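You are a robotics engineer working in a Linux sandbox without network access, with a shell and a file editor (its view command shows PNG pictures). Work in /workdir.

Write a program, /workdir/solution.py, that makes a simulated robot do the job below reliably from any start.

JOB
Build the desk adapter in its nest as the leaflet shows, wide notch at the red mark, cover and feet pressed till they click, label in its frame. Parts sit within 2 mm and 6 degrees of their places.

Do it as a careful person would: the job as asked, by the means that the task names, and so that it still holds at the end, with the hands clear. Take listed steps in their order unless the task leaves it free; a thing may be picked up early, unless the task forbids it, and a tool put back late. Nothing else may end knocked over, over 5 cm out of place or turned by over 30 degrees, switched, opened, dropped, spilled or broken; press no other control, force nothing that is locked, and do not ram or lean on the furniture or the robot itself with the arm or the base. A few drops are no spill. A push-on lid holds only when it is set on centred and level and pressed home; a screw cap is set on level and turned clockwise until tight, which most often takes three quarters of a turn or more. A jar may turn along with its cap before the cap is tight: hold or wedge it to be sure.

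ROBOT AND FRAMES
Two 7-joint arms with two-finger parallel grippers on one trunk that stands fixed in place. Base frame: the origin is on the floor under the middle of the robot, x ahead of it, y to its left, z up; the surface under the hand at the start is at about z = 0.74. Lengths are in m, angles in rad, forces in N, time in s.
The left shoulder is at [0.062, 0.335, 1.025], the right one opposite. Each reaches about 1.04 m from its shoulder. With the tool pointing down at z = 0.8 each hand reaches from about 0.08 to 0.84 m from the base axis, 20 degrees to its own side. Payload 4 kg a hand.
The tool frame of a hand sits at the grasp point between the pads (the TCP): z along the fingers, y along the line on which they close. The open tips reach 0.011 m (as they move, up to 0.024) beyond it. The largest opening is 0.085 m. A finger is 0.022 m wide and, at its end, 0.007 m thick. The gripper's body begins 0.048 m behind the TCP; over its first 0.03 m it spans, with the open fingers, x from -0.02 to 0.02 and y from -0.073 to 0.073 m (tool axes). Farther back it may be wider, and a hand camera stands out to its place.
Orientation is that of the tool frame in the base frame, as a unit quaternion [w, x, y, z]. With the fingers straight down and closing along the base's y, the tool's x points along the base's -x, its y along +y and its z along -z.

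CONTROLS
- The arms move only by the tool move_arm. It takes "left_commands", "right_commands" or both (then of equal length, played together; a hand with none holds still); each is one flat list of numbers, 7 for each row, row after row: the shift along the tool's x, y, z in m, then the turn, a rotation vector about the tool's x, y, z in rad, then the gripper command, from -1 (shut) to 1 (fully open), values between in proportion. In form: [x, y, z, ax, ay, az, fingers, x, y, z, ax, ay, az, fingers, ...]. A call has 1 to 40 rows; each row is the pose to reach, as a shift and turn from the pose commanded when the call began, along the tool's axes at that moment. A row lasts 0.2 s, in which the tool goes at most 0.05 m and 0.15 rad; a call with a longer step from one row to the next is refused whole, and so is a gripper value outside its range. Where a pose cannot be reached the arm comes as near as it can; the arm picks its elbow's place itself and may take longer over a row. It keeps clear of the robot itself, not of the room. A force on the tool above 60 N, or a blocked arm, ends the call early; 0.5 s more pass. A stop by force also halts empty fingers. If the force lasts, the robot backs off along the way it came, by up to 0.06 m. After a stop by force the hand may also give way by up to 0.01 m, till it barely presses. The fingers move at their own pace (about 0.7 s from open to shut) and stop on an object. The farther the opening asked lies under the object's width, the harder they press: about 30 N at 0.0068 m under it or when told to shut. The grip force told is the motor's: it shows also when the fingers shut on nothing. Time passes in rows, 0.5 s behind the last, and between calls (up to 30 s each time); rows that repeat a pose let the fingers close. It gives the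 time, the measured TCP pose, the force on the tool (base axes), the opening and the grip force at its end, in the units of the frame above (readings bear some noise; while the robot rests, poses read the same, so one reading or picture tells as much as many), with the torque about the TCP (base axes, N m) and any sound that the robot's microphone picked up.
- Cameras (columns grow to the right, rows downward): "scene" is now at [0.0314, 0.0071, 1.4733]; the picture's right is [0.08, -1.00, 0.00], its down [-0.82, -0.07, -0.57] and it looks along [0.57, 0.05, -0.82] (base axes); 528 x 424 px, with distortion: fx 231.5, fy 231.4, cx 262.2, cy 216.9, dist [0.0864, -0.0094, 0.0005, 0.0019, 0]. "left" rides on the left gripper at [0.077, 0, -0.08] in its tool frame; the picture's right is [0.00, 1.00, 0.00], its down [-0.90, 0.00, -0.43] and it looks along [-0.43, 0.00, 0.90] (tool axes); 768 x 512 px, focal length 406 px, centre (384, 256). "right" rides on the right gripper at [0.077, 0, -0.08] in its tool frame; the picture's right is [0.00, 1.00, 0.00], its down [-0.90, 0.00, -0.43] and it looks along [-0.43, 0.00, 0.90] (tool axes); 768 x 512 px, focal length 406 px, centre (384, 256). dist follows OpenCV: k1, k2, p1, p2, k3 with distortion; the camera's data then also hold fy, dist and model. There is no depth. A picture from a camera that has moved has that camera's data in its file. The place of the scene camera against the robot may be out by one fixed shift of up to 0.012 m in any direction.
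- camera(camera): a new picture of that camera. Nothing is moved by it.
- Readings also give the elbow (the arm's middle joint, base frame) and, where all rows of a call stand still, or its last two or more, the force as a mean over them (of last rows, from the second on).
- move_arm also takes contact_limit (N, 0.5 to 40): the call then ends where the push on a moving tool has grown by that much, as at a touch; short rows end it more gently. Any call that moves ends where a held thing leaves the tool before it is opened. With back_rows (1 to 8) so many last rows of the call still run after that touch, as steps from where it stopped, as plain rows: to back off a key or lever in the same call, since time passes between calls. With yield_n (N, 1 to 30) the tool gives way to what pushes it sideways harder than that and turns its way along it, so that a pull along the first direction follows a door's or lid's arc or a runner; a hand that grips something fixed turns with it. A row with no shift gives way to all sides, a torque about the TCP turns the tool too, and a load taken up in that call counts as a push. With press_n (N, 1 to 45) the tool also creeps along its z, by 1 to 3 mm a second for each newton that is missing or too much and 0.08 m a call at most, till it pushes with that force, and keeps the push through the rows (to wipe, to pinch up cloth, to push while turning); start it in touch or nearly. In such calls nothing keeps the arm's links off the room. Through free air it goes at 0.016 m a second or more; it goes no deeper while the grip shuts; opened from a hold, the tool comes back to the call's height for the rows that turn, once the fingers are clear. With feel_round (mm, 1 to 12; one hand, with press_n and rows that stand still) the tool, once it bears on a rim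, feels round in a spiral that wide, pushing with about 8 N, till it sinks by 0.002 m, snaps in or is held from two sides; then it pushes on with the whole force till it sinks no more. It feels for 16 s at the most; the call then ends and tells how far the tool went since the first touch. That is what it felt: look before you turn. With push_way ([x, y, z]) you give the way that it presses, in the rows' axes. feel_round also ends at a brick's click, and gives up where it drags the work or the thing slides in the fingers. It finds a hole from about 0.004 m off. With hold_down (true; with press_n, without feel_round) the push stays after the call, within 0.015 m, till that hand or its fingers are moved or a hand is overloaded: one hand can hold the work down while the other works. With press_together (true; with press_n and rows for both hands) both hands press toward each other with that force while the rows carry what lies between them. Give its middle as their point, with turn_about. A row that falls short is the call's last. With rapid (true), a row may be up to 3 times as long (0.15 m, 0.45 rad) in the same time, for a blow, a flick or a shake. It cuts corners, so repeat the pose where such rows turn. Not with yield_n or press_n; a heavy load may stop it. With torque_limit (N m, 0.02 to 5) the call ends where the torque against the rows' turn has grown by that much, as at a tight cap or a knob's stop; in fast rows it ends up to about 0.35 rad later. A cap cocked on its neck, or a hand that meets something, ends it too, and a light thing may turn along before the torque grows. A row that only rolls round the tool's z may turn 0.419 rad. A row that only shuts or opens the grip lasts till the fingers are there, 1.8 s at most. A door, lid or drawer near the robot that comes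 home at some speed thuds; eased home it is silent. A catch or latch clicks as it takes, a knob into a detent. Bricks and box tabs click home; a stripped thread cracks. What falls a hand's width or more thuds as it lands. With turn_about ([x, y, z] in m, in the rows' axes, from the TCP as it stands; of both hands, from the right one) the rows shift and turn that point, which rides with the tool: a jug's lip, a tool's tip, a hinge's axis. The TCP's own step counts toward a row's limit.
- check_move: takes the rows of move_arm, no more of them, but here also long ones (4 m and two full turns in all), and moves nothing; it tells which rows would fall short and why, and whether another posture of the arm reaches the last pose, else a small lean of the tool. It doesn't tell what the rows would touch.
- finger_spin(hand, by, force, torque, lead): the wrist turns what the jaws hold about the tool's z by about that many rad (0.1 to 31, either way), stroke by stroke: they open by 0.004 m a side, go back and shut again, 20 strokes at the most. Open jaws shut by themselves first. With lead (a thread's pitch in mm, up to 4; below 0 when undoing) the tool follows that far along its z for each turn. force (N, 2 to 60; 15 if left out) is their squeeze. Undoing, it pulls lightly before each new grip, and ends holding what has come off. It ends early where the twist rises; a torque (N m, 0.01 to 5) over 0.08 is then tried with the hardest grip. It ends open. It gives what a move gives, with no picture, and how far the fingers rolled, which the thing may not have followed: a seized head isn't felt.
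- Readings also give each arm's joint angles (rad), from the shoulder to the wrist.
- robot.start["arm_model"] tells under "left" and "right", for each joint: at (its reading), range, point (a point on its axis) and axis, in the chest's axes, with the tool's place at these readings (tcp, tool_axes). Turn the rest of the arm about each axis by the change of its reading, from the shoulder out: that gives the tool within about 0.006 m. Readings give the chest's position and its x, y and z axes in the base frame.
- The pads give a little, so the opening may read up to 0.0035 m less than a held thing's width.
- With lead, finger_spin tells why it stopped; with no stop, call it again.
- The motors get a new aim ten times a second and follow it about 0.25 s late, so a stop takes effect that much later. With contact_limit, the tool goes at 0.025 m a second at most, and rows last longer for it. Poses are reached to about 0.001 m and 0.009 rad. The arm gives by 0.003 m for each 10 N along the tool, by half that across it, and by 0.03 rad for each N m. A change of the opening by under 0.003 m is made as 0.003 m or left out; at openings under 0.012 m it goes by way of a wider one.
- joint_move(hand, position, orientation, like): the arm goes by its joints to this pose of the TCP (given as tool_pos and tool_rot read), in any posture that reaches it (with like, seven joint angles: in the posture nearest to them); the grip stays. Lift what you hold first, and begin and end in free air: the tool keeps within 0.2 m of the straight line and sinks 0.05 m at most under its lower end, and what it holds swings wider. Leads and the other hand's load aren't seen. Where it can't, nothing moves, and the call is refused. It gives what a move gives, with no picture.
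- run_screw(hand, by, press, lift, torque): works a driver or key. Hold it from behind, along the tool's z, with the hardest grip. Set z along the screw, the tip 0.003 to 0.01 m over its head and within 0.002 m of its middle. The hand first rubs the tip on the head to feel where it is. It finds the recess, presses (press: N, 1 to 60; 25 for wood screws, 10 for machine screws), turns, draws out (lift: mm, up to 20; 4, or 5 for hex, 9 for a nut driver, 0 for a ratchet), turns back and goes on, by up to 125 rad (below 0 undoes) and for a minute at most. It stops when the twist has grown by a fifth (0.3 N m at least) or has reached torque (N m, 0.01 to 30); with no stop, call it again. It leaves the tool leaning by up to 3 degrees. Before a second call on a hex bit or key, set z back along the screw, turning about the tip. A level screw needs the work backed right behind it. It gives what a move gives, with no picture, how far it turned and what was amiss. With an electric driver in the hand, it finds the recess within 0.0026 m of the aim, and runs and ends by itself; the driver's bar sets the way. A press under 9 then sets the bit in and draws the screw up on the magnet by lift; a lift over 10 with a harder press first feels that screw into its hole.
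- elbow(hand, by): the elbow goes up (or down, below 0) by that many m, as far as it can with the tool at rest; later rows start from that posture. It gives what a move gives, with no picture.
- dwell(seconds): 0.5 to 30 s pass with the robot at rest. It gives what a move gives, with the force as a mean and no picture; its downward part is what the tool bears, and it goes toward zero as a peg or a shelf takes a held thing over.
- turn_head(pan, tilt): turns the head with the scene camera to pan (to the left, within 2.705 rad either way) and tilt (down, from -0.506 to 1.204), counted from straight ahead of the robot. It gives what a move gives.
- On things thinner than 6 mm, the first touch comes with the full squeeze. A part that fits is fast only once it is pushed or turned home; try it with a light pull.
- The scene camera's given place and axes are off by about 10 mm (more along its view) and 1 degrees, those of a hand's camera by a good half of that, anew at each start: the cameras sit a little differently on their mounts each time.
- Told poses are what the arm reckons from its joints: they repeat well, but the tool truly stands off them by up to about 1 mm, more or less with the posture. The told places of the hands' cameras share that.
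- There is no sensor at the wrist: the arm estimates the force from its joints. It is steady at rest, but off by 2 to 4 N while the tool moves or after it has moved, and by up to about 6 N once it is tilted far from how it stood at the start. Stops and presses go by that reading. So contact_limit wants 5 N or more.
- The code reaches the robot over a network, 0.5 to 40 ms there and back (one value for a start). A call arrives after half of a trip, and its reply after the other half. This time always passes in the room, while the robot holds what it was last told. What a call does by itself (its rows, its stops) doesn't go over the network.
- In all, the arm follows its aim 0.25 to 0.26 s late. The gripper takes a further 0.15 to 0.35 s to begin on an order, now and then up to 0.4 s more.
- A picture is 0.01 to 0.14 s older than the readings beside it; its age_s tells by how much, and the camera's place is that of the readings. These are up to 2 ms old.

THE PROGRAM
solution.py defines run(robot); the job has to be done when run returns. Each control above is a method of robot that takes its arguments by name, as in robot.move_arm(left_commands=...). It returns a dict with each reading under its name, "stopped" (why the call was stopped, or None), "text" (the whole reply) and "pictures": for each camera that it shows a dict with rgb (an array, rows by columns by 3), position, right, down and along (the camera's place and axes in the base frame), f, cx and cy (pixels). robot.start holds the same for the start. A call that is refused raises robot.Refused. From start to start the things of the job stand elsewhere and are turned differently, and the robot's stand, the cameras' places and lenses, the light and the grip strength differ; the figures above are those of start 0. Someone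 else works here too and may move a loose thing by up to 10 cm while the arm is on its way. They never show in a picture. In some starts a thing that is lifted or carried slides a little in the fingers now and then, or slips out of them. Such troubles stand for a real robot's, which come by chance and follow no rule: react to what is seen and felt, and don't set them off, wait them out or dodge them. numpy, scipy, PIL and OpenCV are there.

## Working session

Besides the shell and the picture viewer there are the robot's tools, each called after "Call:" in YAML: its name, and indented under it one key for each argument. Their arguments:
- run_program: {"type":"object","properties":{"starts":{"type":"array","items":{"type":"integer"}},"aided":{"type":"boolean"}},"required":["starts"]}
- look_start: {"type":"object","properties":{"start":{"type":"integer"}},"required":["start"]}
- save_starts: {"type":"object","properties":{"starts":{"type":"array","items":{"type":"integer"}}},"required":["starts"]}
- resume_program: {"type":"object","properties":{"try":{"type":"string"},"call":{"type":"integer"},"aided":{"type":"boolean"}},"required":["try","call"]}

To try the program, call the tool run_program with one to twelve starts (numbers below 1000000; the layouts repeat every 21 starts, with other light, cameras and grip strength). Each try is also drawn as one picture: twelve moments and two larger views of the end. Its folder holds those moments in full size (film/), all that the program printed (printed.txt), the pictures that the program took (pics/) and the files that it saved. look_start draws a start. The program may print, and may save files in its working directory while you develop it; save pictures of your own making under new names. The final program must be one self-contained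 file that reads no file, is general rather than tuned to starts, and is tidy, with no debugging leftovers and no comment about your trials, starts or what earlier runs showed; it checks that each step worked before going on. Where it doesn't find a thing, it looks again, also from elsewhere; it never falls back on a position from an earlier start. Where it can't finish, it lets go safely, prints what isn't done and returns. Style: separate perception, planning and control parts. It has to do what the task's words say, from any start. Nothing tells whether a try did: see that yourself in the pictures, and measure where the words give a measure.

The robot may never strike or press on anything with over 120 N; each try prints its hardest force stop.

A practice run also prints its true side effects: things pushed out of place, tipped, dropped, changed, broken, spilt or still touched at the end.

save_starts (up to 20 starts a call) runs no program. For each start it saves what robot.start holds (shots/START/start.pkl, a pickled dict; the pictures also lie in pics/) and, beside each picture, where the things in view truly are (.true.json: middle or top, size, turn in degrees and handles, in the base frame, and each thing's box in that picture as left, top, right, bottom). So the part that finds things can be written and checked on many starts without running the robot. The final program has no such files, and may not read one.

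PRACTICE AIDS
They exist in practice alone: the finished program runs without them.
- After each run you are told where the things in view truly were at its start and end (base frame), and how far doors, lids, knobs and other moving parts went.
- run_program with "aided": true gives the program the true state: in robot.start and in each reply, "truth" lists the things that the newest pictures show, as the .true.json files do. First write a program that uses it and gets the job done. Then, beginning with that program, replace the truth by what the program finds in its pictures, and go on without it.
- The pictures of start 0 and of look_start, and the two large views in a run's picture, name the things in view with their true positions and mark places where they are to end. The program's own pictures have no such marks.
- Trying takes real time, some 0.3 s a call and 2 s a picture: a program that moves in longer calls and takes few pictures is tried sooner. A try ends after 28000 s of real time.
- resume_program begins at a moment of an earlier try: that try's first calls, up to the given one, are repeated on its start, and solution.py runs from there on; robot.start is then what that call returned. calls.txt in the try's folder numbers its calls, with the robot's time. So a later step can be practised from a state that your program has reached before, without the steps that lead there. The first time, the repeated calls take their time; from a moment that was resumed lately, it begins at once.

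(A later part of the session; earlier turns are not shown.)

```bash
cd /workdir/dev; cat src/41_grips.py
```

```text
HOVER = 0.05  # height over a grip from which the hand looks and comes down
LEANS = np.array([0, 8, -8, 15, -15, 22, -22, 30, -30, 38, -38]) * DEG


@dataclass(eq=False)
class Move:
    """One carry of a thing by one hand."""
    side: str
    thing: Thing
    start: np.ndarray  # the thing's pose, as that one of its equal poses to which the grip applies
    grip: np.ndarray  # the tool's pose in the frame of the held thing
    width: float
    opening: float
    goal: np.ndarray
    final: bool = True
    rough: bool = False  # whether the thing may turn in the jaws as they close

    @property
    def take(self):
        return self.start @ self.grip


@dataclass(eq=False)
class Rake:
    """A pull that brings a thing nearer: the tool's poses at its beginning and at its end."""
    side: str
    thing: Thing
    begin: np.ndarray
    end: np.ndarray
    opening: float = 0.025


@dataclass(eq=False)
class Pinch:
    """How the label is carried: by which hand, watched by which, and the tool's pose in the label's frame."""
    side: str
    watcher: str
    grip: np.ndarray
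    edge: float  # the sign of the label's x at the edge that is held
    opening: float = 0.016

    @property
    def far(self):
        """The middle of the edge that isn't held, in the label's frame."""
        return frame(-self.edge * LABEL.face[0] * EX)

    def slanted(self, place):
        """The label with its far edge on its place, and the held edge high enough for the lower finger."""
        return place @ self.far @ frame(R=turn(-self.edge * 22 * DEG * EY)) @ inv(self.far)

    def watcher_axes(self, T):
        return hand_axes(yaw_of(T) + np.pi * (self.edge < 0), 25 * DEG)

    def watching(self, T):
        """The watcher's tool pose with its camera straight over a label at T, leaning away from the other hand."""
        R = self.watcher_axes(T)
        return frame(T[:3, 3] + 0.18 * EZ - R @ MOUNT[:3, 3], R)


def fingertip_on(point, R):
    """The tool pose with the axes R in which the shut finger tips, whose corners are round, stand on this point."""
    corner = -5.8 * MM * np.sign(round(R[2, 0], 2)) * R[:, 0] + (tip_beyond(0) - 5.1 * MM) * R[:, 2]
    return frame(point - corner + 5.1 * MM * EZ, R)


def equal_poses(kind, T):
    """The poses that can't be told from T. A round thing that lies has only two with its x level."""
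    if kind.alike == 0 and abs(T[2, 2]) < 0.95:
        T = T @ flat(0, 0, 0, np.arctan2(-T[2, 0], T[2, 1]))
    count = kind.alike or (16 if abs(T[2, 2]) >= 0.95 else 2)
    return [T @ flat(0, 0, 0, 2 * np.pi * k / count) for k in range(count)]


def pad_drop(R, width):
    """How far the pads reach under the middle of their ends when the tool has these axes."""
    across, along = abs(R[2, 0]), abs(R[2, 2])
    return 5.8 * MM * across + 5.1 * MM * (np.hypot(across, along) - along) + (width / 2 + 7 * MM) * abs(R[2, 1])


SEATS = grid((0.007, 0.001), (0.006, 0.00025)) + [0, 0.006]  # across the pads, and behind their ends


def seat_grip(kind, R, width, start, goal, level):
    """The deepest grip with the tool's axes R that keeps the pads off what is under the thing at both ends.

    Returns it in the thing's frame, with how well it holds, and how far over the goal it has to let go.
    """
    centre, spare = EZ * kind.hold[0], []
    for T in (start, goal):
        axes = T[:3, :3] @ R
        if tilt_of(T) < 0.3 and T[2, 3] > level + kind.stand - 3.5 * MM:
            room = kind.hold[0] - kind.hold[1]
        else:
            room = centre @ T[2, :3] - (solid_points(kind) @ T[2, :3]).min() - 0.7 * MM
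        spare.append(room - pad_drop(axes, width) + SEATS @ axes[2, [0, 2]])
    drop = np.maximum(0, -spare[1])
    fits = (spare[0] >= 0) & (drop <= (5 * MM if tilt_of(goal) > 0.3 else 0))
    merit = np.where(fits, SEATS[:, 1] - 0.6 * abs(SEATS[:, 0]) - 0.8 * drop, -np.inf)
    across, depth = SEATS[merit.argmax()]
    return frame(centre + across * R[:, 0] + (depth - tip_beyond(width) - MM) * R[:, 2], R), merit.max(), drop[merit.argmax()]


class Planner:
    """Chooses hands, grips, views and ways among the things on the bench."""

    def __init__(self, bench, linkages):
        self.bench, self.linkages = bench, linkages

    def room(self, T, width, *but):
        balls = balls_at(T, hand_balls(round(width, 3)))
        return min(clearance(balls, self.bench.solids(*but)), (balls[:, 2] - balls[:, 3]).min() - self.bench.level + MM)

    def effort(self, side, T):
        """How hard it is for this arm to come down to the tool pose T."""
        linkage = self.linkages[side]
        if T[2, 2] > -0.4:
            return np.inf
        return max(linkage.strain(T), linkage.strain(raised(T, 0.03))) ** 2 + (tilt_of(-T) / (35 * DEG)) ** 2

    def options(self, thing, goals, axes):
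        """Hands and grips that reach both the thing and one of the goals, whatever may be in the way."""
        kind, starts = thing.kind, equal_poses(thing.kind, thing.T)
        whole = LEANS if tilt_of(thing.T) + tilt_of(goals[0]) < 0.3 else np.arange(-180, 180, 10) * DEG
        for side, axis, back, lean in itertools.product(self.linkages, axes, (0, np.pi)[:1 + (kind.alike == 1)], whole):
            R = hand_axes(np.pi / 2 * (1 - axis) + back, lean)
            rough = frame(EZ * kind.hold[0] - 0.018 * R[:, 2], R)
            ends = [(self.effort(side, P @ rough), P) for P in goals if (P @ rough)[2, 2] < -0.4]
            ends = sorted((end for end in ends if end[0] < np.inf), key=lambda end: end[0])
            for T in starts if ends else ():
                cost = self.effort(side, T @ rough)
                if cost < np.inf:
                    yield cost + ends[0][0], side, axis, R, T, ends

    def carry_to(self, thing, goals, axes):
        """The best move of the thing to one of the goals, and its cost; None if there is none."""
        kind, best = thing.kind, (np.inf, None)
        options = sorted(self.options(thing, goals, axes), key=lambda option: option[0])
        for shallower, (cost, side, axis, R, T, ends) in itertools.product((0, 1.3 * MM, 2.6 * MM), options):
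            cost += shallower / MM
            if cost >= best[0]:
                continue
            width = kind.widths[axis]
            grip, merit, drop = seat_grip(kind, R, width, T, ends[0][1], self.bench.level)
            grip = backed(grip, shallower)
            if merit == -np.inf:
                continue
            room, opening = max((min(self.room(T @ grip, opening, thing), 4 * MM) + opening / 4, opening)
                                for opening in (width + 0.016, width + 0.011, width + 0.006))
            room = min(room - opening / 4, self.room(T @ grip, width, thing))
            if room < 0.5 * MM:
                continue
            cost += (4 * MM - room) / (2 * MM) + 2 * (room < 1.2 * MM) + (width + 0.016 - opening) / 0.01
            cost += max(0, 3 * MM - merit) / (3 * MM)
            for effort, P in ((effort, raised(P, drop)) for effort, P in ends):
                if cost + effort - ends[0][0] < best[0] and self.room(P @ grip, width + 0.005, thing) > 0:
                    best = cost + effort - ends[0][0], Move(side, thing, T, grip, width, opening, P)
        return best

    def rough_grips(self, thing):
        """Hands and tool poses that close on a small thing from any side, each with its cost and the width to span."""
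        points, height = thing.points, thing.bottom + 0.7 * MM
        heights = [higher for higher in mm(0, 1.5, 3, 7, 12) if higher < max(4 * MM, (thing.top - height) / 2)]
        for side, heading, lean in itertools.product(self.linkages, np.arange(24) * 15 * DEG, LEANS):
            R = hand_axes(heading, lean)
            across = (points - thing.middle) @ R[:, 1]
            width, centre = np.ptp(across), thing.middle + (across.max() + across.min()) / 2 * R[:, 1]
            if width > 0.06:
                continue
            take = backed(frame((*centre[:2], height + pad_drop(R, width)), R), tip_beyond(width) + MM)
            cost = self.effort(side, take) + width / (5 * MM)
            if cost < np.inf:
                for aside, higher in itertools.product(np.array([0, 0.2, -0.2, 0.4, -0.4]) * min(width, 0.025), heights):
                    shift = turn(EZ * heading) @ [aside, 0, higher]
                    yield cost + (abs(aside) + higher) / (4 * MM), side, frame(shift) @ take, width

    def retrieve(self, thing):
        """A move that takes a small thing out of a tight or awkward place to a free spot; None if there is none."""
        lying = frame(-thing.middle * [1, 1, 0] - thing.bottom * EZ) @ thing.T
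        goals = [flat(*spot, k * np.pi / 4) @ lying for spot in self.free_spots(thing) for k in range(8)]
        best = np.inf, None
        for cost, side, take, width in sorted(self.rough_grips(thing), key=lambda option: option[0]):
            if cost >= best[0]:
                break
            room, grip = min(self.room(take, opening, thing) for opening in (width + 7 * MM, width)), inv(thing.T) @ take
            cost += max(0, 3 * MM - room) / MM
            if room > 0.3 * MM and cost < best[0]:
                reached = [goal for goal in goals if self.can_reach(side, goal @ grip, width + 7 * MM, thing)]
                if reached:
                    goal = min(reached, key=lambda goal: self.effort(side, goal @ grip))
                    best = cost, Move(side, thing, thing.T, grip, width, width + 7 * MM, goal, final=False, rough=True)
        return best[1]

    def rake(self, thing):
        """A way to hook the fingers in or behind a thing and to draw it nearer; None if there is none."""
        side, linkage = min(self.linkages.items(), key=lambda item: norm(item[1].shoulder - thing.middle))
        bearing = np.arctan2(*(thing.middle - linkage.shoulder)[1::-1])
        body = balls_at(thing.T, shape_balls(thing.kind.shape))
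        for length, aside in itertools.product((0.09, 0.06, 0.035), np.array([0, 15, -15, 30, -30]) * DEG):
            out = turn(EZ * (bearing + aside)) @ EX
            if min(clearance(body - [*out * s, 0], self.bench.solids(thing)) for s in np.linspace(0, length, 6)) < 4 * MM:
                continue
            for beyond, lean in itertools.product(np.arange(0, 0.1, 0.005), np.array([22, 30, 38, 46]) * DEG):
                R = hand_axes(bearing + aside, lean)
                tip = np.r_[(thing.middle + beyond * out)[:2], self.bench.level + 6 * MM + pad_drop(R, Rake.opening)]
                begin = frame(tip - (tip_beyond(Rake.opening) + MM) * R[:, 2], R)
                end = frame(-out * length) @ begin
                if self.effort(side, begin) < 2.2 and self.room(end, Rake.opening, thing) > 3 * MM and \
                        min(self.room(raised(begin, height), Rake.opening) for height in (0, 0.01, 0.02)) > 2 * MM:
                    return Rake(side, thing, begin, end)
        return None

    def pressing(self, point):
        """The hand and the tool pose that best set the shut finger tips on a point."""
        poses = [fingertip_on(point, hand_axes(heading, lean)) for heading in np.arange(4) * np.pi / 2 for lean in LEANS]
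        return min(itertools.product(self.linkages, poses), key=lambda pair: self.effort(*pair))

    def pinch(self, label, place):
        """How one hand, held level, takes the label by a long edge while the other watches; None if it can't."""
        best = np.inf, None
        for side, angle, y in itertools.product(self.linkages, np.array([0, 10, 20, 30]) * DEG, mm(-18, -21)):
            other = next(name for name in self.linkages if name != side)
            edge = np.sign((self.linkages[side].shoulder - self.linkages[other].shoulder) @ label.T[:3, 0])
            along = np.array([-edge * np.cos(angle), np.sin(angle), 0])
            R = np.stack([np.cross(edge * EZ, along), edge * EZ, along], 1)
            pinch = Pinch(side, other, frame([edge * 10 * MM, y, 0.7 * MM] - tip_beyond(0) * along, R), edge)
            take, give = label.T @ pinch.grip, pinch.slanted(place) @ pinch.grip
            room = min(self.room(backed(take, back), pinch.opening, label, self.bench.the(FEEDER)) for back in (0, 0.02, 0.04))
            cost = sum(self.linkages[side].strain(T) for T in (take, backed(take, 0.04), give, backed(give, 0.04)))
            cost += sum(self.linkages[other].strain(pinch.watching(T)) for T in (label.T, place))
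            cost += angle + (y < -20 * MM) / 2 + max(0, 1 - room / (8 * MM))
            cost += abs(self.linkages[side].angles(take)[4] - self.linkages[side].angles(give)[4]) ** 2
            if room > 3 * MM and self.room(take, pinch.opening, label) > MM and self.room(give, 0, label) > 0:
                best = min(best, (cost, pinch), key=lambda pair: pair[0])
        return best[1]

    def can_reach(self, side, T, width, thing):
        """Whether the hand that holds this thing can go to T."""
        return self.effort(side, T) < np.inf and self.room(T, width, thing) > -0.5 * MM

    def free_spots(self, thing):
        """Bare places on the bench, well away from all else, nearest to the middle between the arms first."""
        bench, reach = self.bench, norm(thing.kind.shape.bounds[1, :2]) + 0.025
        left = norm((bench.cells - thing.middle)[..., :2], axis=-1) < reach
        gaps = cv2.distanceTransform(np.uint8((bench.bare > 0.5) | left), cv2.DIST_L2, 3) * 5 * MM
        middle = np.mean([linkage.shoulder for linkage in self.linkages.values()], 0) + 0.4 * EX
        spots = []
        for cell in sorted(bench.cells[gaps > reach], key=lambda cell: norm(cell - middle)):
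            if all(norm(cell - spot) > 0.06 for spot in spots) and \
                    clearance(np.r_[cell, reach][None], bench.solids(thing)) > 0 and len(spots) < 5:
                spots.append(cell)
        return spots

    def relay(self, thing, step, tumble):
        """The best move that lays the thing down this way up on a free spot, and its cost."""
        kind, place = thing.kind, self.bench.place_for(step)
        rests = [flat(*spot[:2], 0, yaw_of(place) + k * np.pi / 4) @ resting(kind, self.bench.level, tumble)
                 for spot in self.free_spots(thing) for k in range(8)]
        if tumble == (0, 0) and kind.alike:
            rests = [T for T in rests if self.may_go_on(thing, T, step)]
        cost, move = self.carry_to(thing, rests, np.flatnonzero(kind.widths)) if rests else (np.inf, None)
        return cost, move and replace(move, final=False)

    def may_go_on(self, thing, T, step):
        """Whether the thing, laid down at T, could then be set in its place with ease."""
        before, thing.T = thing.T, T
        cost = self.carry_to(thing, equal_poses(thing.kind, self.bench.place_for(step)), [step.jaws])[0]
        thing.T = before
        return cost < 2

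    def next_move(self, thing, step):
        """The move that sets the thing in its place, or else one that rights it in part or brings it nearer."""
        cost, move = self.carry_to(thing, equal_poses(thing.kind, self.bench.place_for(step)), [step.jaws])
        if cost < 4:
            return move
        for tumble in sorted([(0, 0), *thing.kind.tumbles], key=norm):
            if norm(tumble) < tilt_of(thing.T) / DEG + 20:
                extra, relay = self.relay(thing, step, tumble)
                if extra < cost - 3:
                    return relay
        return move or self.retrieve(thing) or (self.rake(thing) if self.bench.carries(thing) else None)

    def put_aside(self, side, load):
        """Where the held thing can be stood on the bench as it is now held; None if nowhere."""
        thing = load.thing
        rests = [flat(*spot[:2], height, k * np.pi / 4) @ resting(thing.kind, self.bench.level)
                 for height in (0, 3 * MM, 6 * MM) for spot in self.free_spots(thing) for k in range(8)]
        rests = [T for T in rests if self.can_reach(side, T @ inv(load.pose), load.width, thing)]
        return min(rests, key=lambda T: self.effort(side, T @ inv(load.pose)) + 300 * T[2, 3], default=None)

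    def rest_pose(self, side):
        """Where a hand waits, out of the other's way."""
        shoulder = self.linkages[side].shoulder
        return frame(shoulder + [0.32, 0.12 * np.sign(shoulder[1]), -0.03], hand_axes(0))

    def view(self, point, eyes, arms, width=WIDEST):
        """The arm and the tool pose that best show the point from one of these eye points."""
        options = []
        for eye, heading, lean in itertools.product(eyes, np.arange(12) * 30 * DEG, np.array([-25, -10, 10, 25]) * DEG):
            R = hand_axes(heading, lean)
            T = frame(eye - R @ MOUNT[:3, 3], R)
            right, down, along = unit(carry(inv(T @ MOUNT), point))
            if abs(right) < 0.3 and -0.3 < down < 0.15 and along > 0:
                options += [(arm.linkage.strain(T) ** 2 + abs(arm.linkage.posture(T)[2] - arm.roll) / 3 + abs(lean)
                             + np.hypot(right, down) + rank, arm, T) for rank, arm in enumerate(arms)]
        for cost, arm, T in sorted(options, key=lambda option: option[0]):
            if cost < np.inf and self.room(T, width) > 12 * MM:
                return arm, T
        return None, None

    def way(self, arm, T, load=None):
        """Poses that lead up, across and down to T, as low as is safe."""
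        linkage, balls = arm.linkage, hand_balls(round(max(arm.opening, arm.width), 3))
        if load:
            balls = np.r_[balls, balls_at(load.pose, shape_balls(load.thing.kind.shape))]
        solids, ends = self.bench.solids(load and load.thing), (arm.aim, T)
        for height in min(end[2, 3] for end in ends) + np.arange(0, 0.3, 0.015):
            high = [linkage.within(raised(end, max(0.0, height - end[2, 3]))) for end in ends]
            across = [linkage.within(pose) for pose in linkage.sweep(*high, arm.roll)]
            if all(clearance(there, solids, rough=True) > 10 * MM and (there[:, 2] - there[:, 3]).min() > self.bench.level + 0.028
                   for there in (balls_at(pose, balls) for pose in across)):
                break
        return [*across, T]
```

```bash
cd /workdir/dev; cat src/61_hands.py src/62_label.py
```

```text
SQUEEZE = 7 * MM  # how far under a thing's width the jaws are told to close


class Hands:
    """Both arms at work: one moves while the other waits aside."""

    def __init__(self, robot, bench):
        self.arms = {side: Arm(robot, side) for side in ('left', 'right')}
        self.bench, self.planner = bench, Planner(bench, {side: arm.linkage for side, arm in self.arms.items()})
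        self.last = self.arms['left']

    def travel(self, arm, T):
        """Goes to T over all that is known to stand in the way, and higher if it meets something else."""
        for attempt in range(3):
            if arm.tangled and (attempt or not arm.load):
                clear = arm.linkage.within(raised(arm.aim, max(0, self.bench.level + 0.24 - arm.aim[2, 3])))
                arm.follow([clear], speed=0.12)
                arm.unfold(self.planner.rest_pose(arm.side))
            if arm.follow(self.planner.way(arm, T, arm.load)):
                return True
            self.rise(arm, 0.03)
        return False

    def park(self, arm):
        T = self.planner.rest_pose(arm.side)
        if gap_between(arm.aim, T)[0] > 0.02:
            self.travel(arm, T)

    def go(self, arm, T, opening=None):
        for other in self.arms.values():
            if other is not arm:
                self.park(other)
        self.last, arm.opening = arm, arm.opening if opening is None else opening
        return self.travel(arm, T)

    def look(self, point, eyes):
        """A picture of the point from one of these eye points, by the hand that is nearer; None if none gets there."""
        arms = sorted(self.arms.values(), key=lambda arm: norm(arm.linkage.shoulder - point) - 0.08 * (arm is self.last))
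        arm, T = self.planner.view(point, eyes, arms)
        if arm is None:
            return None
        self.go(arm, T, WIDEST)
        return arm.picture()

    def rise(self, arm, height=HOVER, speed=0.08):
        arm.follow([arm.linkage.within(raised(arm.aim, height))], speed=speed)

    def let_go(self, arm):
        arm.load = None
        arm.grip(min(WIDEST, arm.width + 6 * MM))
        self.rise(arm)

    def come_down(self, arm, T, over, sink=0.0):
        """Goes down to T, or up to `sink` lower, feeling its way from this height over it. Returns whether it got there."""
        arm.follow([raised(T, over)], speed=0.08)
        if not arm.probe([raised(stepped(T, arm.lag), -sink)], 7, 0.015 if sink else 0.025):
            return arm.pose[2, 3] < T[2, 3] + 1.5 * MM
        if gap_between(arm.pose, T)[0] > MM and not sink:
            arm.follow([stepped(T, arm.lag)])
        return True

    def reach_for(self, arm, move):
        """Comes down round the thing, after a last look at it. Returns whether it is between the open fingers."""
        thing, bench = move.thing, self.bench
        self.go(arm, arm.linkage.within(raised(move.take, HOVER)), move.opening)
        picture = arm.picture()
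        bench.update([picture])
        seen = judge(picture, thing.kind, move.start, 5 * MM, 0.1 if thing.kind.alike else 0, bench.screens(thing))
        if thing not in bench.things or seen.score < LEAST_SCORE - 0.1 or gap_between(seen.T, move.start)[0] > 6 * MM:
            return False
        thing.T = move.start = seen.T
        if self.planner.room(move.take, move.opening, thing) < -MM:
            return False
        tips = balls_at(move.take, hand_balls(round(move.width, 3)))[:, 2].min()
        sink = tips - thing.bottom + 2.5 * MM if thing.top - tips < 4 * MM else 0.0  # a thin thing needs the tips right down
        if not self.come_down(arm, move.take, max(0.01, thing.top + 0.03 - move.take[2, 3]), sink):
            self.rise(arm)
            return False
        return True

    def pick_up(self, move):
        """Grips the thing and lifts it. Returns whether it has it."""
        arm = self.arms[move.side]
        if not self.reach_for(arm, move):
            return False
        arm.grip(0.0 if move.rough else move.width - SQUEEZE)
        width = max(arm.width + 1.5 * MM, 7 * MM) if move.rough else move.width
        if not arm.holds(width):
            self.let_go(arm)
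            return False
        picture = arm.picture()
        arm.load = Load(move.thing, width, frame(step_between(arm.pose, move.take)[:3] * [1, 0, 1]) @ inv(move.grip))
        if not move.rough:
            arm.load.first_sight(picture, self.bench.screens(move.thing))
        self.rise(arm, 0.015, 0.05)
        return True

    def rake(self, rake):
        arm = self.arms[rake.side]
        self.go(arm, arm.linkage.within(raised(rake.begin, HOVER)), rake.opening)
        if self.come_down(arm, rake.begin, 0.03):
            arm.probe([rake.end], 10, 0.025)
            pulled = (arm.pose - rake.begin)[:3, 3] * [1, 1, 0]
            arm.follow([frame(-unit(pulled) * 6 * MM) @ arm.aim], speed=0.05)
            rake.thing.T = frame(pulled - unit(pulled) * 8 * MM) @ rake.thing.T
        self.rise(arm)

    def sight_load(self, arm):
        picture = arm.picture()
        arm.load.sight(picture, self.bench.screens(arm.load.thing))
        return picture

    def lay_down(self, arm, goal):
        """Sets the held thing down on the bench."""
        self.go(arm, raised(goal @ inv(arm.load.pose), 0.03))
        self.sight_load(arm)
        thing, T = arm.load.thing, goal @ inv(arm.load.pose)
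        arm.follow([raised(T, 8 * MM)], speed=0.05)
        arm.probe([raised(stepped(T, arm.lag), -2 * MM)], 5)
        self.let_go(arm)
        thing.T = raised(thing.T, self.bench.level - thing.bottom)

    def put_aside(self, arm):
        """Gets rid of the held thing: on a bare spot of the bench if it can, else gently where it is."""
        goal = self.planner.put_aside(arm.side, arm.load)
        if goal is not None:
            self.lay_down(arm, goal)
        else:
            arm.probe([raised(arm.aim, -0.12)], 5, 0.025)
            self.let_go(arm)

    def sight_both(self, arm, step):
        """Sees the held thing and the nest in one picture. Returns the thing's place."""
        sight_work(self.bench, self.sight_load(arm))
        return self.bench.place_for(step, near=arm.load.thing.T)

    def line_up(self, arm, step, height):
        """Steers the held thing by sight to this height over its place. Returns the tool's aim for the place itself.

        Returns None if the hand doesn't get there, or the thing has slid so far that the fingers would find no room.
        """
        lags = []
        for first in (True, False):
            T = self.sight_both(arm, step) @ inv(arm.load.pose)
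            lags.append(arm.lag)
            aim = stepped(T, np.mean(lags, 0))
            if not self.planner.can_reach(arm.side, raised(T, step.spare), arm.load.width, arm.load.thing) or \
                    first and not arm.follow([raised(aim, height)], speed=0.03):
                return None
        return aim

    def still_over(self, arm, step, spare):
        """How far the held thing stands over its place, 0 once that is under `spare` or it has clicked;
        whether it has gone in with one end; and how far it stands aside."""
        place = self.sight_both(arm, step)
        height, off = proud(step.kind.shape, arm.load.thing.T, place), (arm.load.thing.T - place)[:3, 3]
        return 0.0 if arm.clicked or height < spare else height, height > off[2] + 1.5 * MM, norm(off[:2])

    def lower_in(self, arm, step):
        """Lowers the held thing and pushes it home. Where it catches, lifts it a little to aim anew, or feels round.

        Returns whether it is down.
        """
        wall = self.bench.the(step.base).T[:3, :3] @ step.wall
        course = [(step.entry + 2 * MM, -wall), (step.entry - MM, -wall), (step.entry / 2, wall), (-2 * MM, 0 * wall)]
        height, spare = step.entry + 4 * MM, step.snap + step.spare
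        for attempt in range(6):
            aim = self.line_up(arm, step, height + 3 * MM)
            if aim is None:
                return False
            arm.probe([frame(shift + EZ * z) @ aim for z, shift in course if z < height], 7, 0.01)
            height, leans, aside = self.still_over(arm, step, spare)
            if not step.guided and aside > (0.8 + 0.15 * attempt) * MM:
                height = max(height, spare / 2)
            for _ in range(2):
                if height and step.guided and (attempt or leans):
                    arm.feel_in(2, 13)
                    height = self.still_over(arm, step, spare)[0]
            if step.press and not height and not arm.clicked:
                arm.push(step.press)
                height = 0.0 if arm.clicked else self.still_over(arm, step, 1.2 * MM)[0]
                spare = min(spare, height - 0.5 * MM)
            if not height:
                return True
            self.rise(arm, 3 * MM, 0.03)
        return False

    def set_in(self, arm, step, goal):
        """Sets the held thing in its place and lets go. Returns False, still holding it, if it won't go down."""
        arm.clicked = False
        if not self.go(arm, raised(goal @ inv(arm.load.pose), step.entry + 0.015)) or not self.lower_in(arm, step):
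            self.rise(arm, step.entry + 0.01, 0.03)
            return False
        self.let_go(arm)
        return True

    def press(self, point, force):
        """Presses down on a point with shut finger tips. Returns whether something clicked."""
        side, T = self.planner.pressing(point)
        arm = self.arms[side]
        arm.clicked = False
        self.go(arm, raised(T, 0.025), 0.0)
        arm.follow([raised(T, 7 * MM)], speed=0.08)
        arm.probe([raised(stepped(T, arm.lag), -6 * MM)], 6, 0.01)
        arm.push(force)
        self.rise(arm)
        return arm.clicked

    def stand_clear(self):
        """Sets down whatever is still held, and takes both hands away from the work."""
        for arm in sorted(self.arms.values(), key=lambda arm: arm is not self.last):
            with suppress(Slipped, arm.robot.Refused):
                if arm.load and arm.load.thing.kind is not LABEL:
                    self.put_aside(arm)
            with suppress(Slipped, arm.robot.Refused):
                self.park(arm)
class Labelling:
    """Both hands at the label. One carries it by an edge. The other watches, and pins it down, since its glue
    holds on to the lower finger. Once it lies flat it sticks, so it has to be right before it is let go."""

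    PIN_SHIFT, PULL_SHIFT = 0.2 * MM, 0.6 * MM  # how far it gives toward the held edge when pinned, and when let go

    def __init__(self, hands, label, pinch):
        self.hands, self.bench, self.label, self.pinch = hands, hands.bench, label, pinch
        self.arm, self.watcher = hands.arms[pinch.side], hands.arms[pinch.watcher]

    @property
    def screens(self):
        return [(finger_shape(round(self.arm.width, 4)), self.arm.pose, 2.5 * MM)]

    def sight(self):
        """Sees the label through the watcher's camera. Returns the picture, or None if it doesn't show the label."""
        picture = self.watcher.picture()
        T = sight_label(picture, self.label.T, 8 * MM, self.screens)
        if T is None:
            return None
        self.label.T = T
        if self.arm.load:
            self.arm.load.pose = inv(self.arm.pose) @ T
        return picture

    def watch(self, T):
        self.watcher.opening = 0.0
        return self.hands.travel(self.watcher, self.pinch.watching(T))

    def take(self):
        """Pinches the label where it overhangs the feeder, and draws it off. Returns whether it came."""
        arm, pinch, label = self.arm, self.pinch, self.label
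        ready = backed(label.T @ pinch.grip, 0.04)
        self.hands.park(self.watcher)
        self.hands.park(arm)
        arm.opening = pinch.opening
        if not (arm.unfold(arm.linkage.within(raised(ready, 0.15))) and self.watch(label.T) and self.sight()):
            return False
        arm.follow([raised(ready, 0.04)], speed=0.12)
        if not (arm.probe([ready], 7, 0.025) and self.sight() and arm.probe([stepped(label.T @ pinch.grip, arm.lag)], 7, 0.025)):
            arm.follow([frame(EZ * (arm.aim - ready)[2, 3]) @ ready], speed=0.05)
            return False
        arm.grip(0.0)
        arm.load = Load(label, 0.0, inv(pinch.grip))
        arm.follow([label.T @ frame(mm(0, -40, 12)) @ inv(label.T) @ arm.aim], speed=0.03)
        if not self.sight():
            arm.load = None
            arm.grip(pinch.opening)
        return arm.load is not None

    def bring(self):
        place = self.bench.place_for(LABEL_STEP)
        over = raised(self.pinch.slanted(place) @ inv(self.arm.load.pose), 0.02)
        self.hands.rise(self.watcher, 0.06, 0.2)
        self.arm.follow([raised(self.arm.aim, 0.025), raised(over, 0.045), over], speed=0.12)

    def set_down(self, lead):
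        """Steers the label by sight till its far edge touches, `lead` off its place. Returns whether it was seen."""
        arm, bench, lags = self.arm, self.bench, []
        self.watch(bench.place_for(LABEL_STEP))
        for height in (7 * MM, 4 * MM, None):
            picture = self.sight()
            if picture is None:
                return False
            sight_work(bench, picture)
            lags.append(arm.lag)
            goal = self.pinch.slanted(bench.place_for(LABEL_STEP) @ frame(lead))
            aim = stepped(goal @ inv(arm.load.pose), np.mean(lags[-2:], 0))
            if height:
                arm.follow([raised(aim, height)], speed=0.03)
        arm.probe([raised(aim, -1.5 * MM)], 5, 0.005)
        return True

    def pin(self):
        """Holds the far edge down with the watcher's finger tips. Returns how far it is then off its place, or None."""
        watcher, pinch, place = self.watcher, self.pinch, self.bench.place_for(LABEL_STEP)
        pull = pinch.grip[:3, 2]
        behind = carry(pinch.grip, EZ * tip_beyond(0))
        point = behind + pull * (-14 * MM * pinch.edge - behind[0]) / pull[0]
        T = fingertip_on(carry(place, point + 1.5 * MM * EZ), pinch.watcher_axes(place))
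        watcher.follow([raised(T, 0.025), raised(T, 7 * MM)], speed=0.06)
        watcher.probe([raised(stepped(T, watcher.lag), -5 * MM)], 5, 0.01)
        watcher.push(20, hold_down=True)
        picture = watcher.picture()
        sight_work(self.bench, picture)
        place = self.bench.place_for(LABEL_STEP)
        seen = sight_leaning(picture, pinch.slanted(place), place @ pinch.far, self.screens)
        return None if seen is None else step_between(place @ pinch.far, seen @ pinch.far)[:3] * [1, 1, 0]

    def lay(self):
        """Pins the label in its frame, anew if it isn't true there, and draws the finger from under it."""
        inward = self.pinch.edge * EX
        lead = -(self.PIN_SHIFT + self.PULL_SHIFT) * inward
        self.bring()
        for attempt in range(8):
            if not self.set_down(lead):
                return False
            off = self.pin()
            miss = np.zeros(3) if off is None else off + self.PULL_SHIFT * inward
            if off is not None and norm(miss) < (0.8 + 0.08 * attempt) * MM or attempt == 7:
                break
            lead -= 0.5 * miss
            self.hands.rise(self.watcher, 0.025, 0.05)
            self.hands.rise(self.arm, 5 * MM, 0.03)
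        self.arm.load = None
        self.arm.grip(5 * MM)
        self.arm.follow([backed(self.arm.aim, 0.04)], speed=0.1)
        self.label.T = self.bench.place_for(LABEL_STEP)
        return True

    def withdraw(self):
        """Takes both hands away, and turns the level one down again."""
        self.hands.rise(self.watcher)
        self.hands.park(self.watcher)
        self.hands.rise(self.arm, self.bench.level + 0.23 - self.arm.aim[2, 3], 0.15)
        self.arm.unfold(self.hands.planner.rest_pose(self.arm.side))
```

```bash
cd /workdir/dev; cp -r src src_c7; cat ed.py; cat src/00_geometry.py | sed -n 1,112p | grep -n "^def \|^[A-Z]"; grep -n "def grid" -A6 src/00_geometry.py; cat t_find.py t_bench.py | head -60
```

```text
def sub(p,*pairs):
    p='/workdir/dev/src/'+p if '/' not in p else p
    s=open(p).read()
    for a,b in pairs:
        assert s.count(a)==1,(p,a,s.count(a)); s=s.replace(a,b)
    open(p,'w').write(s)
def cut(p,a,b,new):
    p='/workdir/dev/src/'+p if '/' not in p else p
    s=open(p).read(); i=s.index(a); j=s.index(b,i) if b else len(s); open(p,'w').write(s[:i]+new+s[j:])
3:Geometry and Models hold the arithmetic and the shapes of the things. Perception finds the things
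7:Poses are 4x4 matrices in the base frame. Each part's own origin is the middle of its underside,
22:MM = 1e-3
23:DEG = np.pi / 180
24:EX, EY, EZ = np.eye(3)
25:QUADRANTS = ((1, 1), (-1, 1), (-1, -1), (1, -1))
29:def turn(vector):
34:def turn_of(R):
38:def swing(a, b):
44:def frame(p=(0, 0, 0), R=None):
52:def flat(x, y, z, yaw=0.0):
56:def carry(T, points):
60:def raised(T, height):
64:def backed(T, distance):
69:def step_between(A, B):
75:def stepped(A, step):
79:def gap_between(A, B):
84:def blend(A, B, share):
88:def unit(v):
92:def wrap(angle, period=2 * np.pi):
96:def yaw_of(T):
100:def tilt_of(T):
104:def grid(*axes):
110:def hand_axes(heading, lean=0.0):
104:def grid(*axes):
105-    """All combinations of values from -half to half, for each (half, step)."""
106-    ranges = [np.arange(-round(half / step), round(half / step) + 1) * step for half, step in axes]
107-    return np.stack(np.meshgrid(*ranges, indexing='ij'), -1).reshape(-1, len(axes))
108-
109-
110-def hand_axes(heading, lean=0.0):
from data import *
kinds=[k for k in list(NAMES.values())+[NEST] if len(sys.argv)<2 or any(a in k.name for a in sys.argv[1:])]
R={k:[] for k in kinds}; FP={k:[] for k in kinds}; tm={k:0 for k in kinds}
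for n in STARTS[:24]:
    tr=[tpose(t) for t in truths(n)]
    for i,p in enumerate(startpics(n)):
        for k in kinds:
            t0=time.time(); F=find(p,k,0.74+k.stand,most=8 if k is FOOT else 3,on_mat=not k.stand); tm[k]+=time.time()-t0; used=set()
            for kk,T in tr:
                if kk is not k: continue
                vis=p.in_sight(carry(T,k.shape.corners),[(p.fingers,p.tool,0.003)]+[(FEEDER.shape,U,0) for q,U in tr if q is FEEDER and k not in(FEEDER,LABEL)]).mean()
                m=[f for f in F if norm((f.T-T)[:2,3])<0.02]; used|=set(m)
                if vis==1: R[k].append((n,i,m[0].score,m[0].margin,norm((m[0].T-T)[:2,3])*1e3,(m[0].T-T)[2,3]*1e3,twist_between(k,T,m[0].T)/DEG) if m else (n,i,0,0,0,0,0))
            FP[k]+=[(round(float(f.score),2),n,i,*f.T[:2,3].round(3).tolist())+((round(float(f.margin),2),round(float(yaw_of(f.T)/DEG))) if k is NEST else ()) for f in F if f not in used]
for k in kinds:
    a=np.array(R[k]).reshape(-1,7); ok=a[a[:,2]>0]
    print(k.name,len(a),'missed',a[a[:,2]==0][:,:2].astype(int).tolist(),'t',round(tm[k]/48,2))
    if len(ok): print('   score',np.percentile(ok[:,2],[0,10,50]).round(2),'margin',np.percentile(ok[:,3],[0,10,50]).round(2),'err',np.percentile(ok[:,4],[50,90,100]).round(1),'dz',np.percentile(ok[:,5],[10,50,90]).round(1),'twist',np.median(ok[:,6]).round(1),'wrong',[(int(r[0]),int(r[1]),round(float(r[3]),2),int(r[6])) for r in ok if r[6]>8])
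    print('   FP',len(FP[k]),sorted(FP[k])[::-1][:5] if k is not NEST else sorted(FP[k])[::-1][-8:])
from data import *
for n in [int(a) for a in sys.argv[1:]] or STARTS[:21]:
    P=startpics(n); b=Bench(); t0=time.time(); b.map_out(P); dt=time.time()-t0
    tr=[tpose(t) for t in truths(n)]
    fp=[(t.kind.name,t.T[:2,3].round(3).tolist(),round(t.score,2)) for t in b.things if t.kind is not NEST and not any(k is t.kind and norm((T-t.T)[:2,3])<0.012 for k,T in tr)]
    print(n,'t%.1f'%dt,'missing',[(k.name,b.missing(k)) for ks in BIG_THINGS_FIRST for k in ks if b.missing(k)],'FP',fp,'min',round(min(t.score for t in b.things),2),[(T[:2,3].round(3).tolist(),(s.bounds[1]*1e3).round().tolist()) for s,T in b.fixtures])
```

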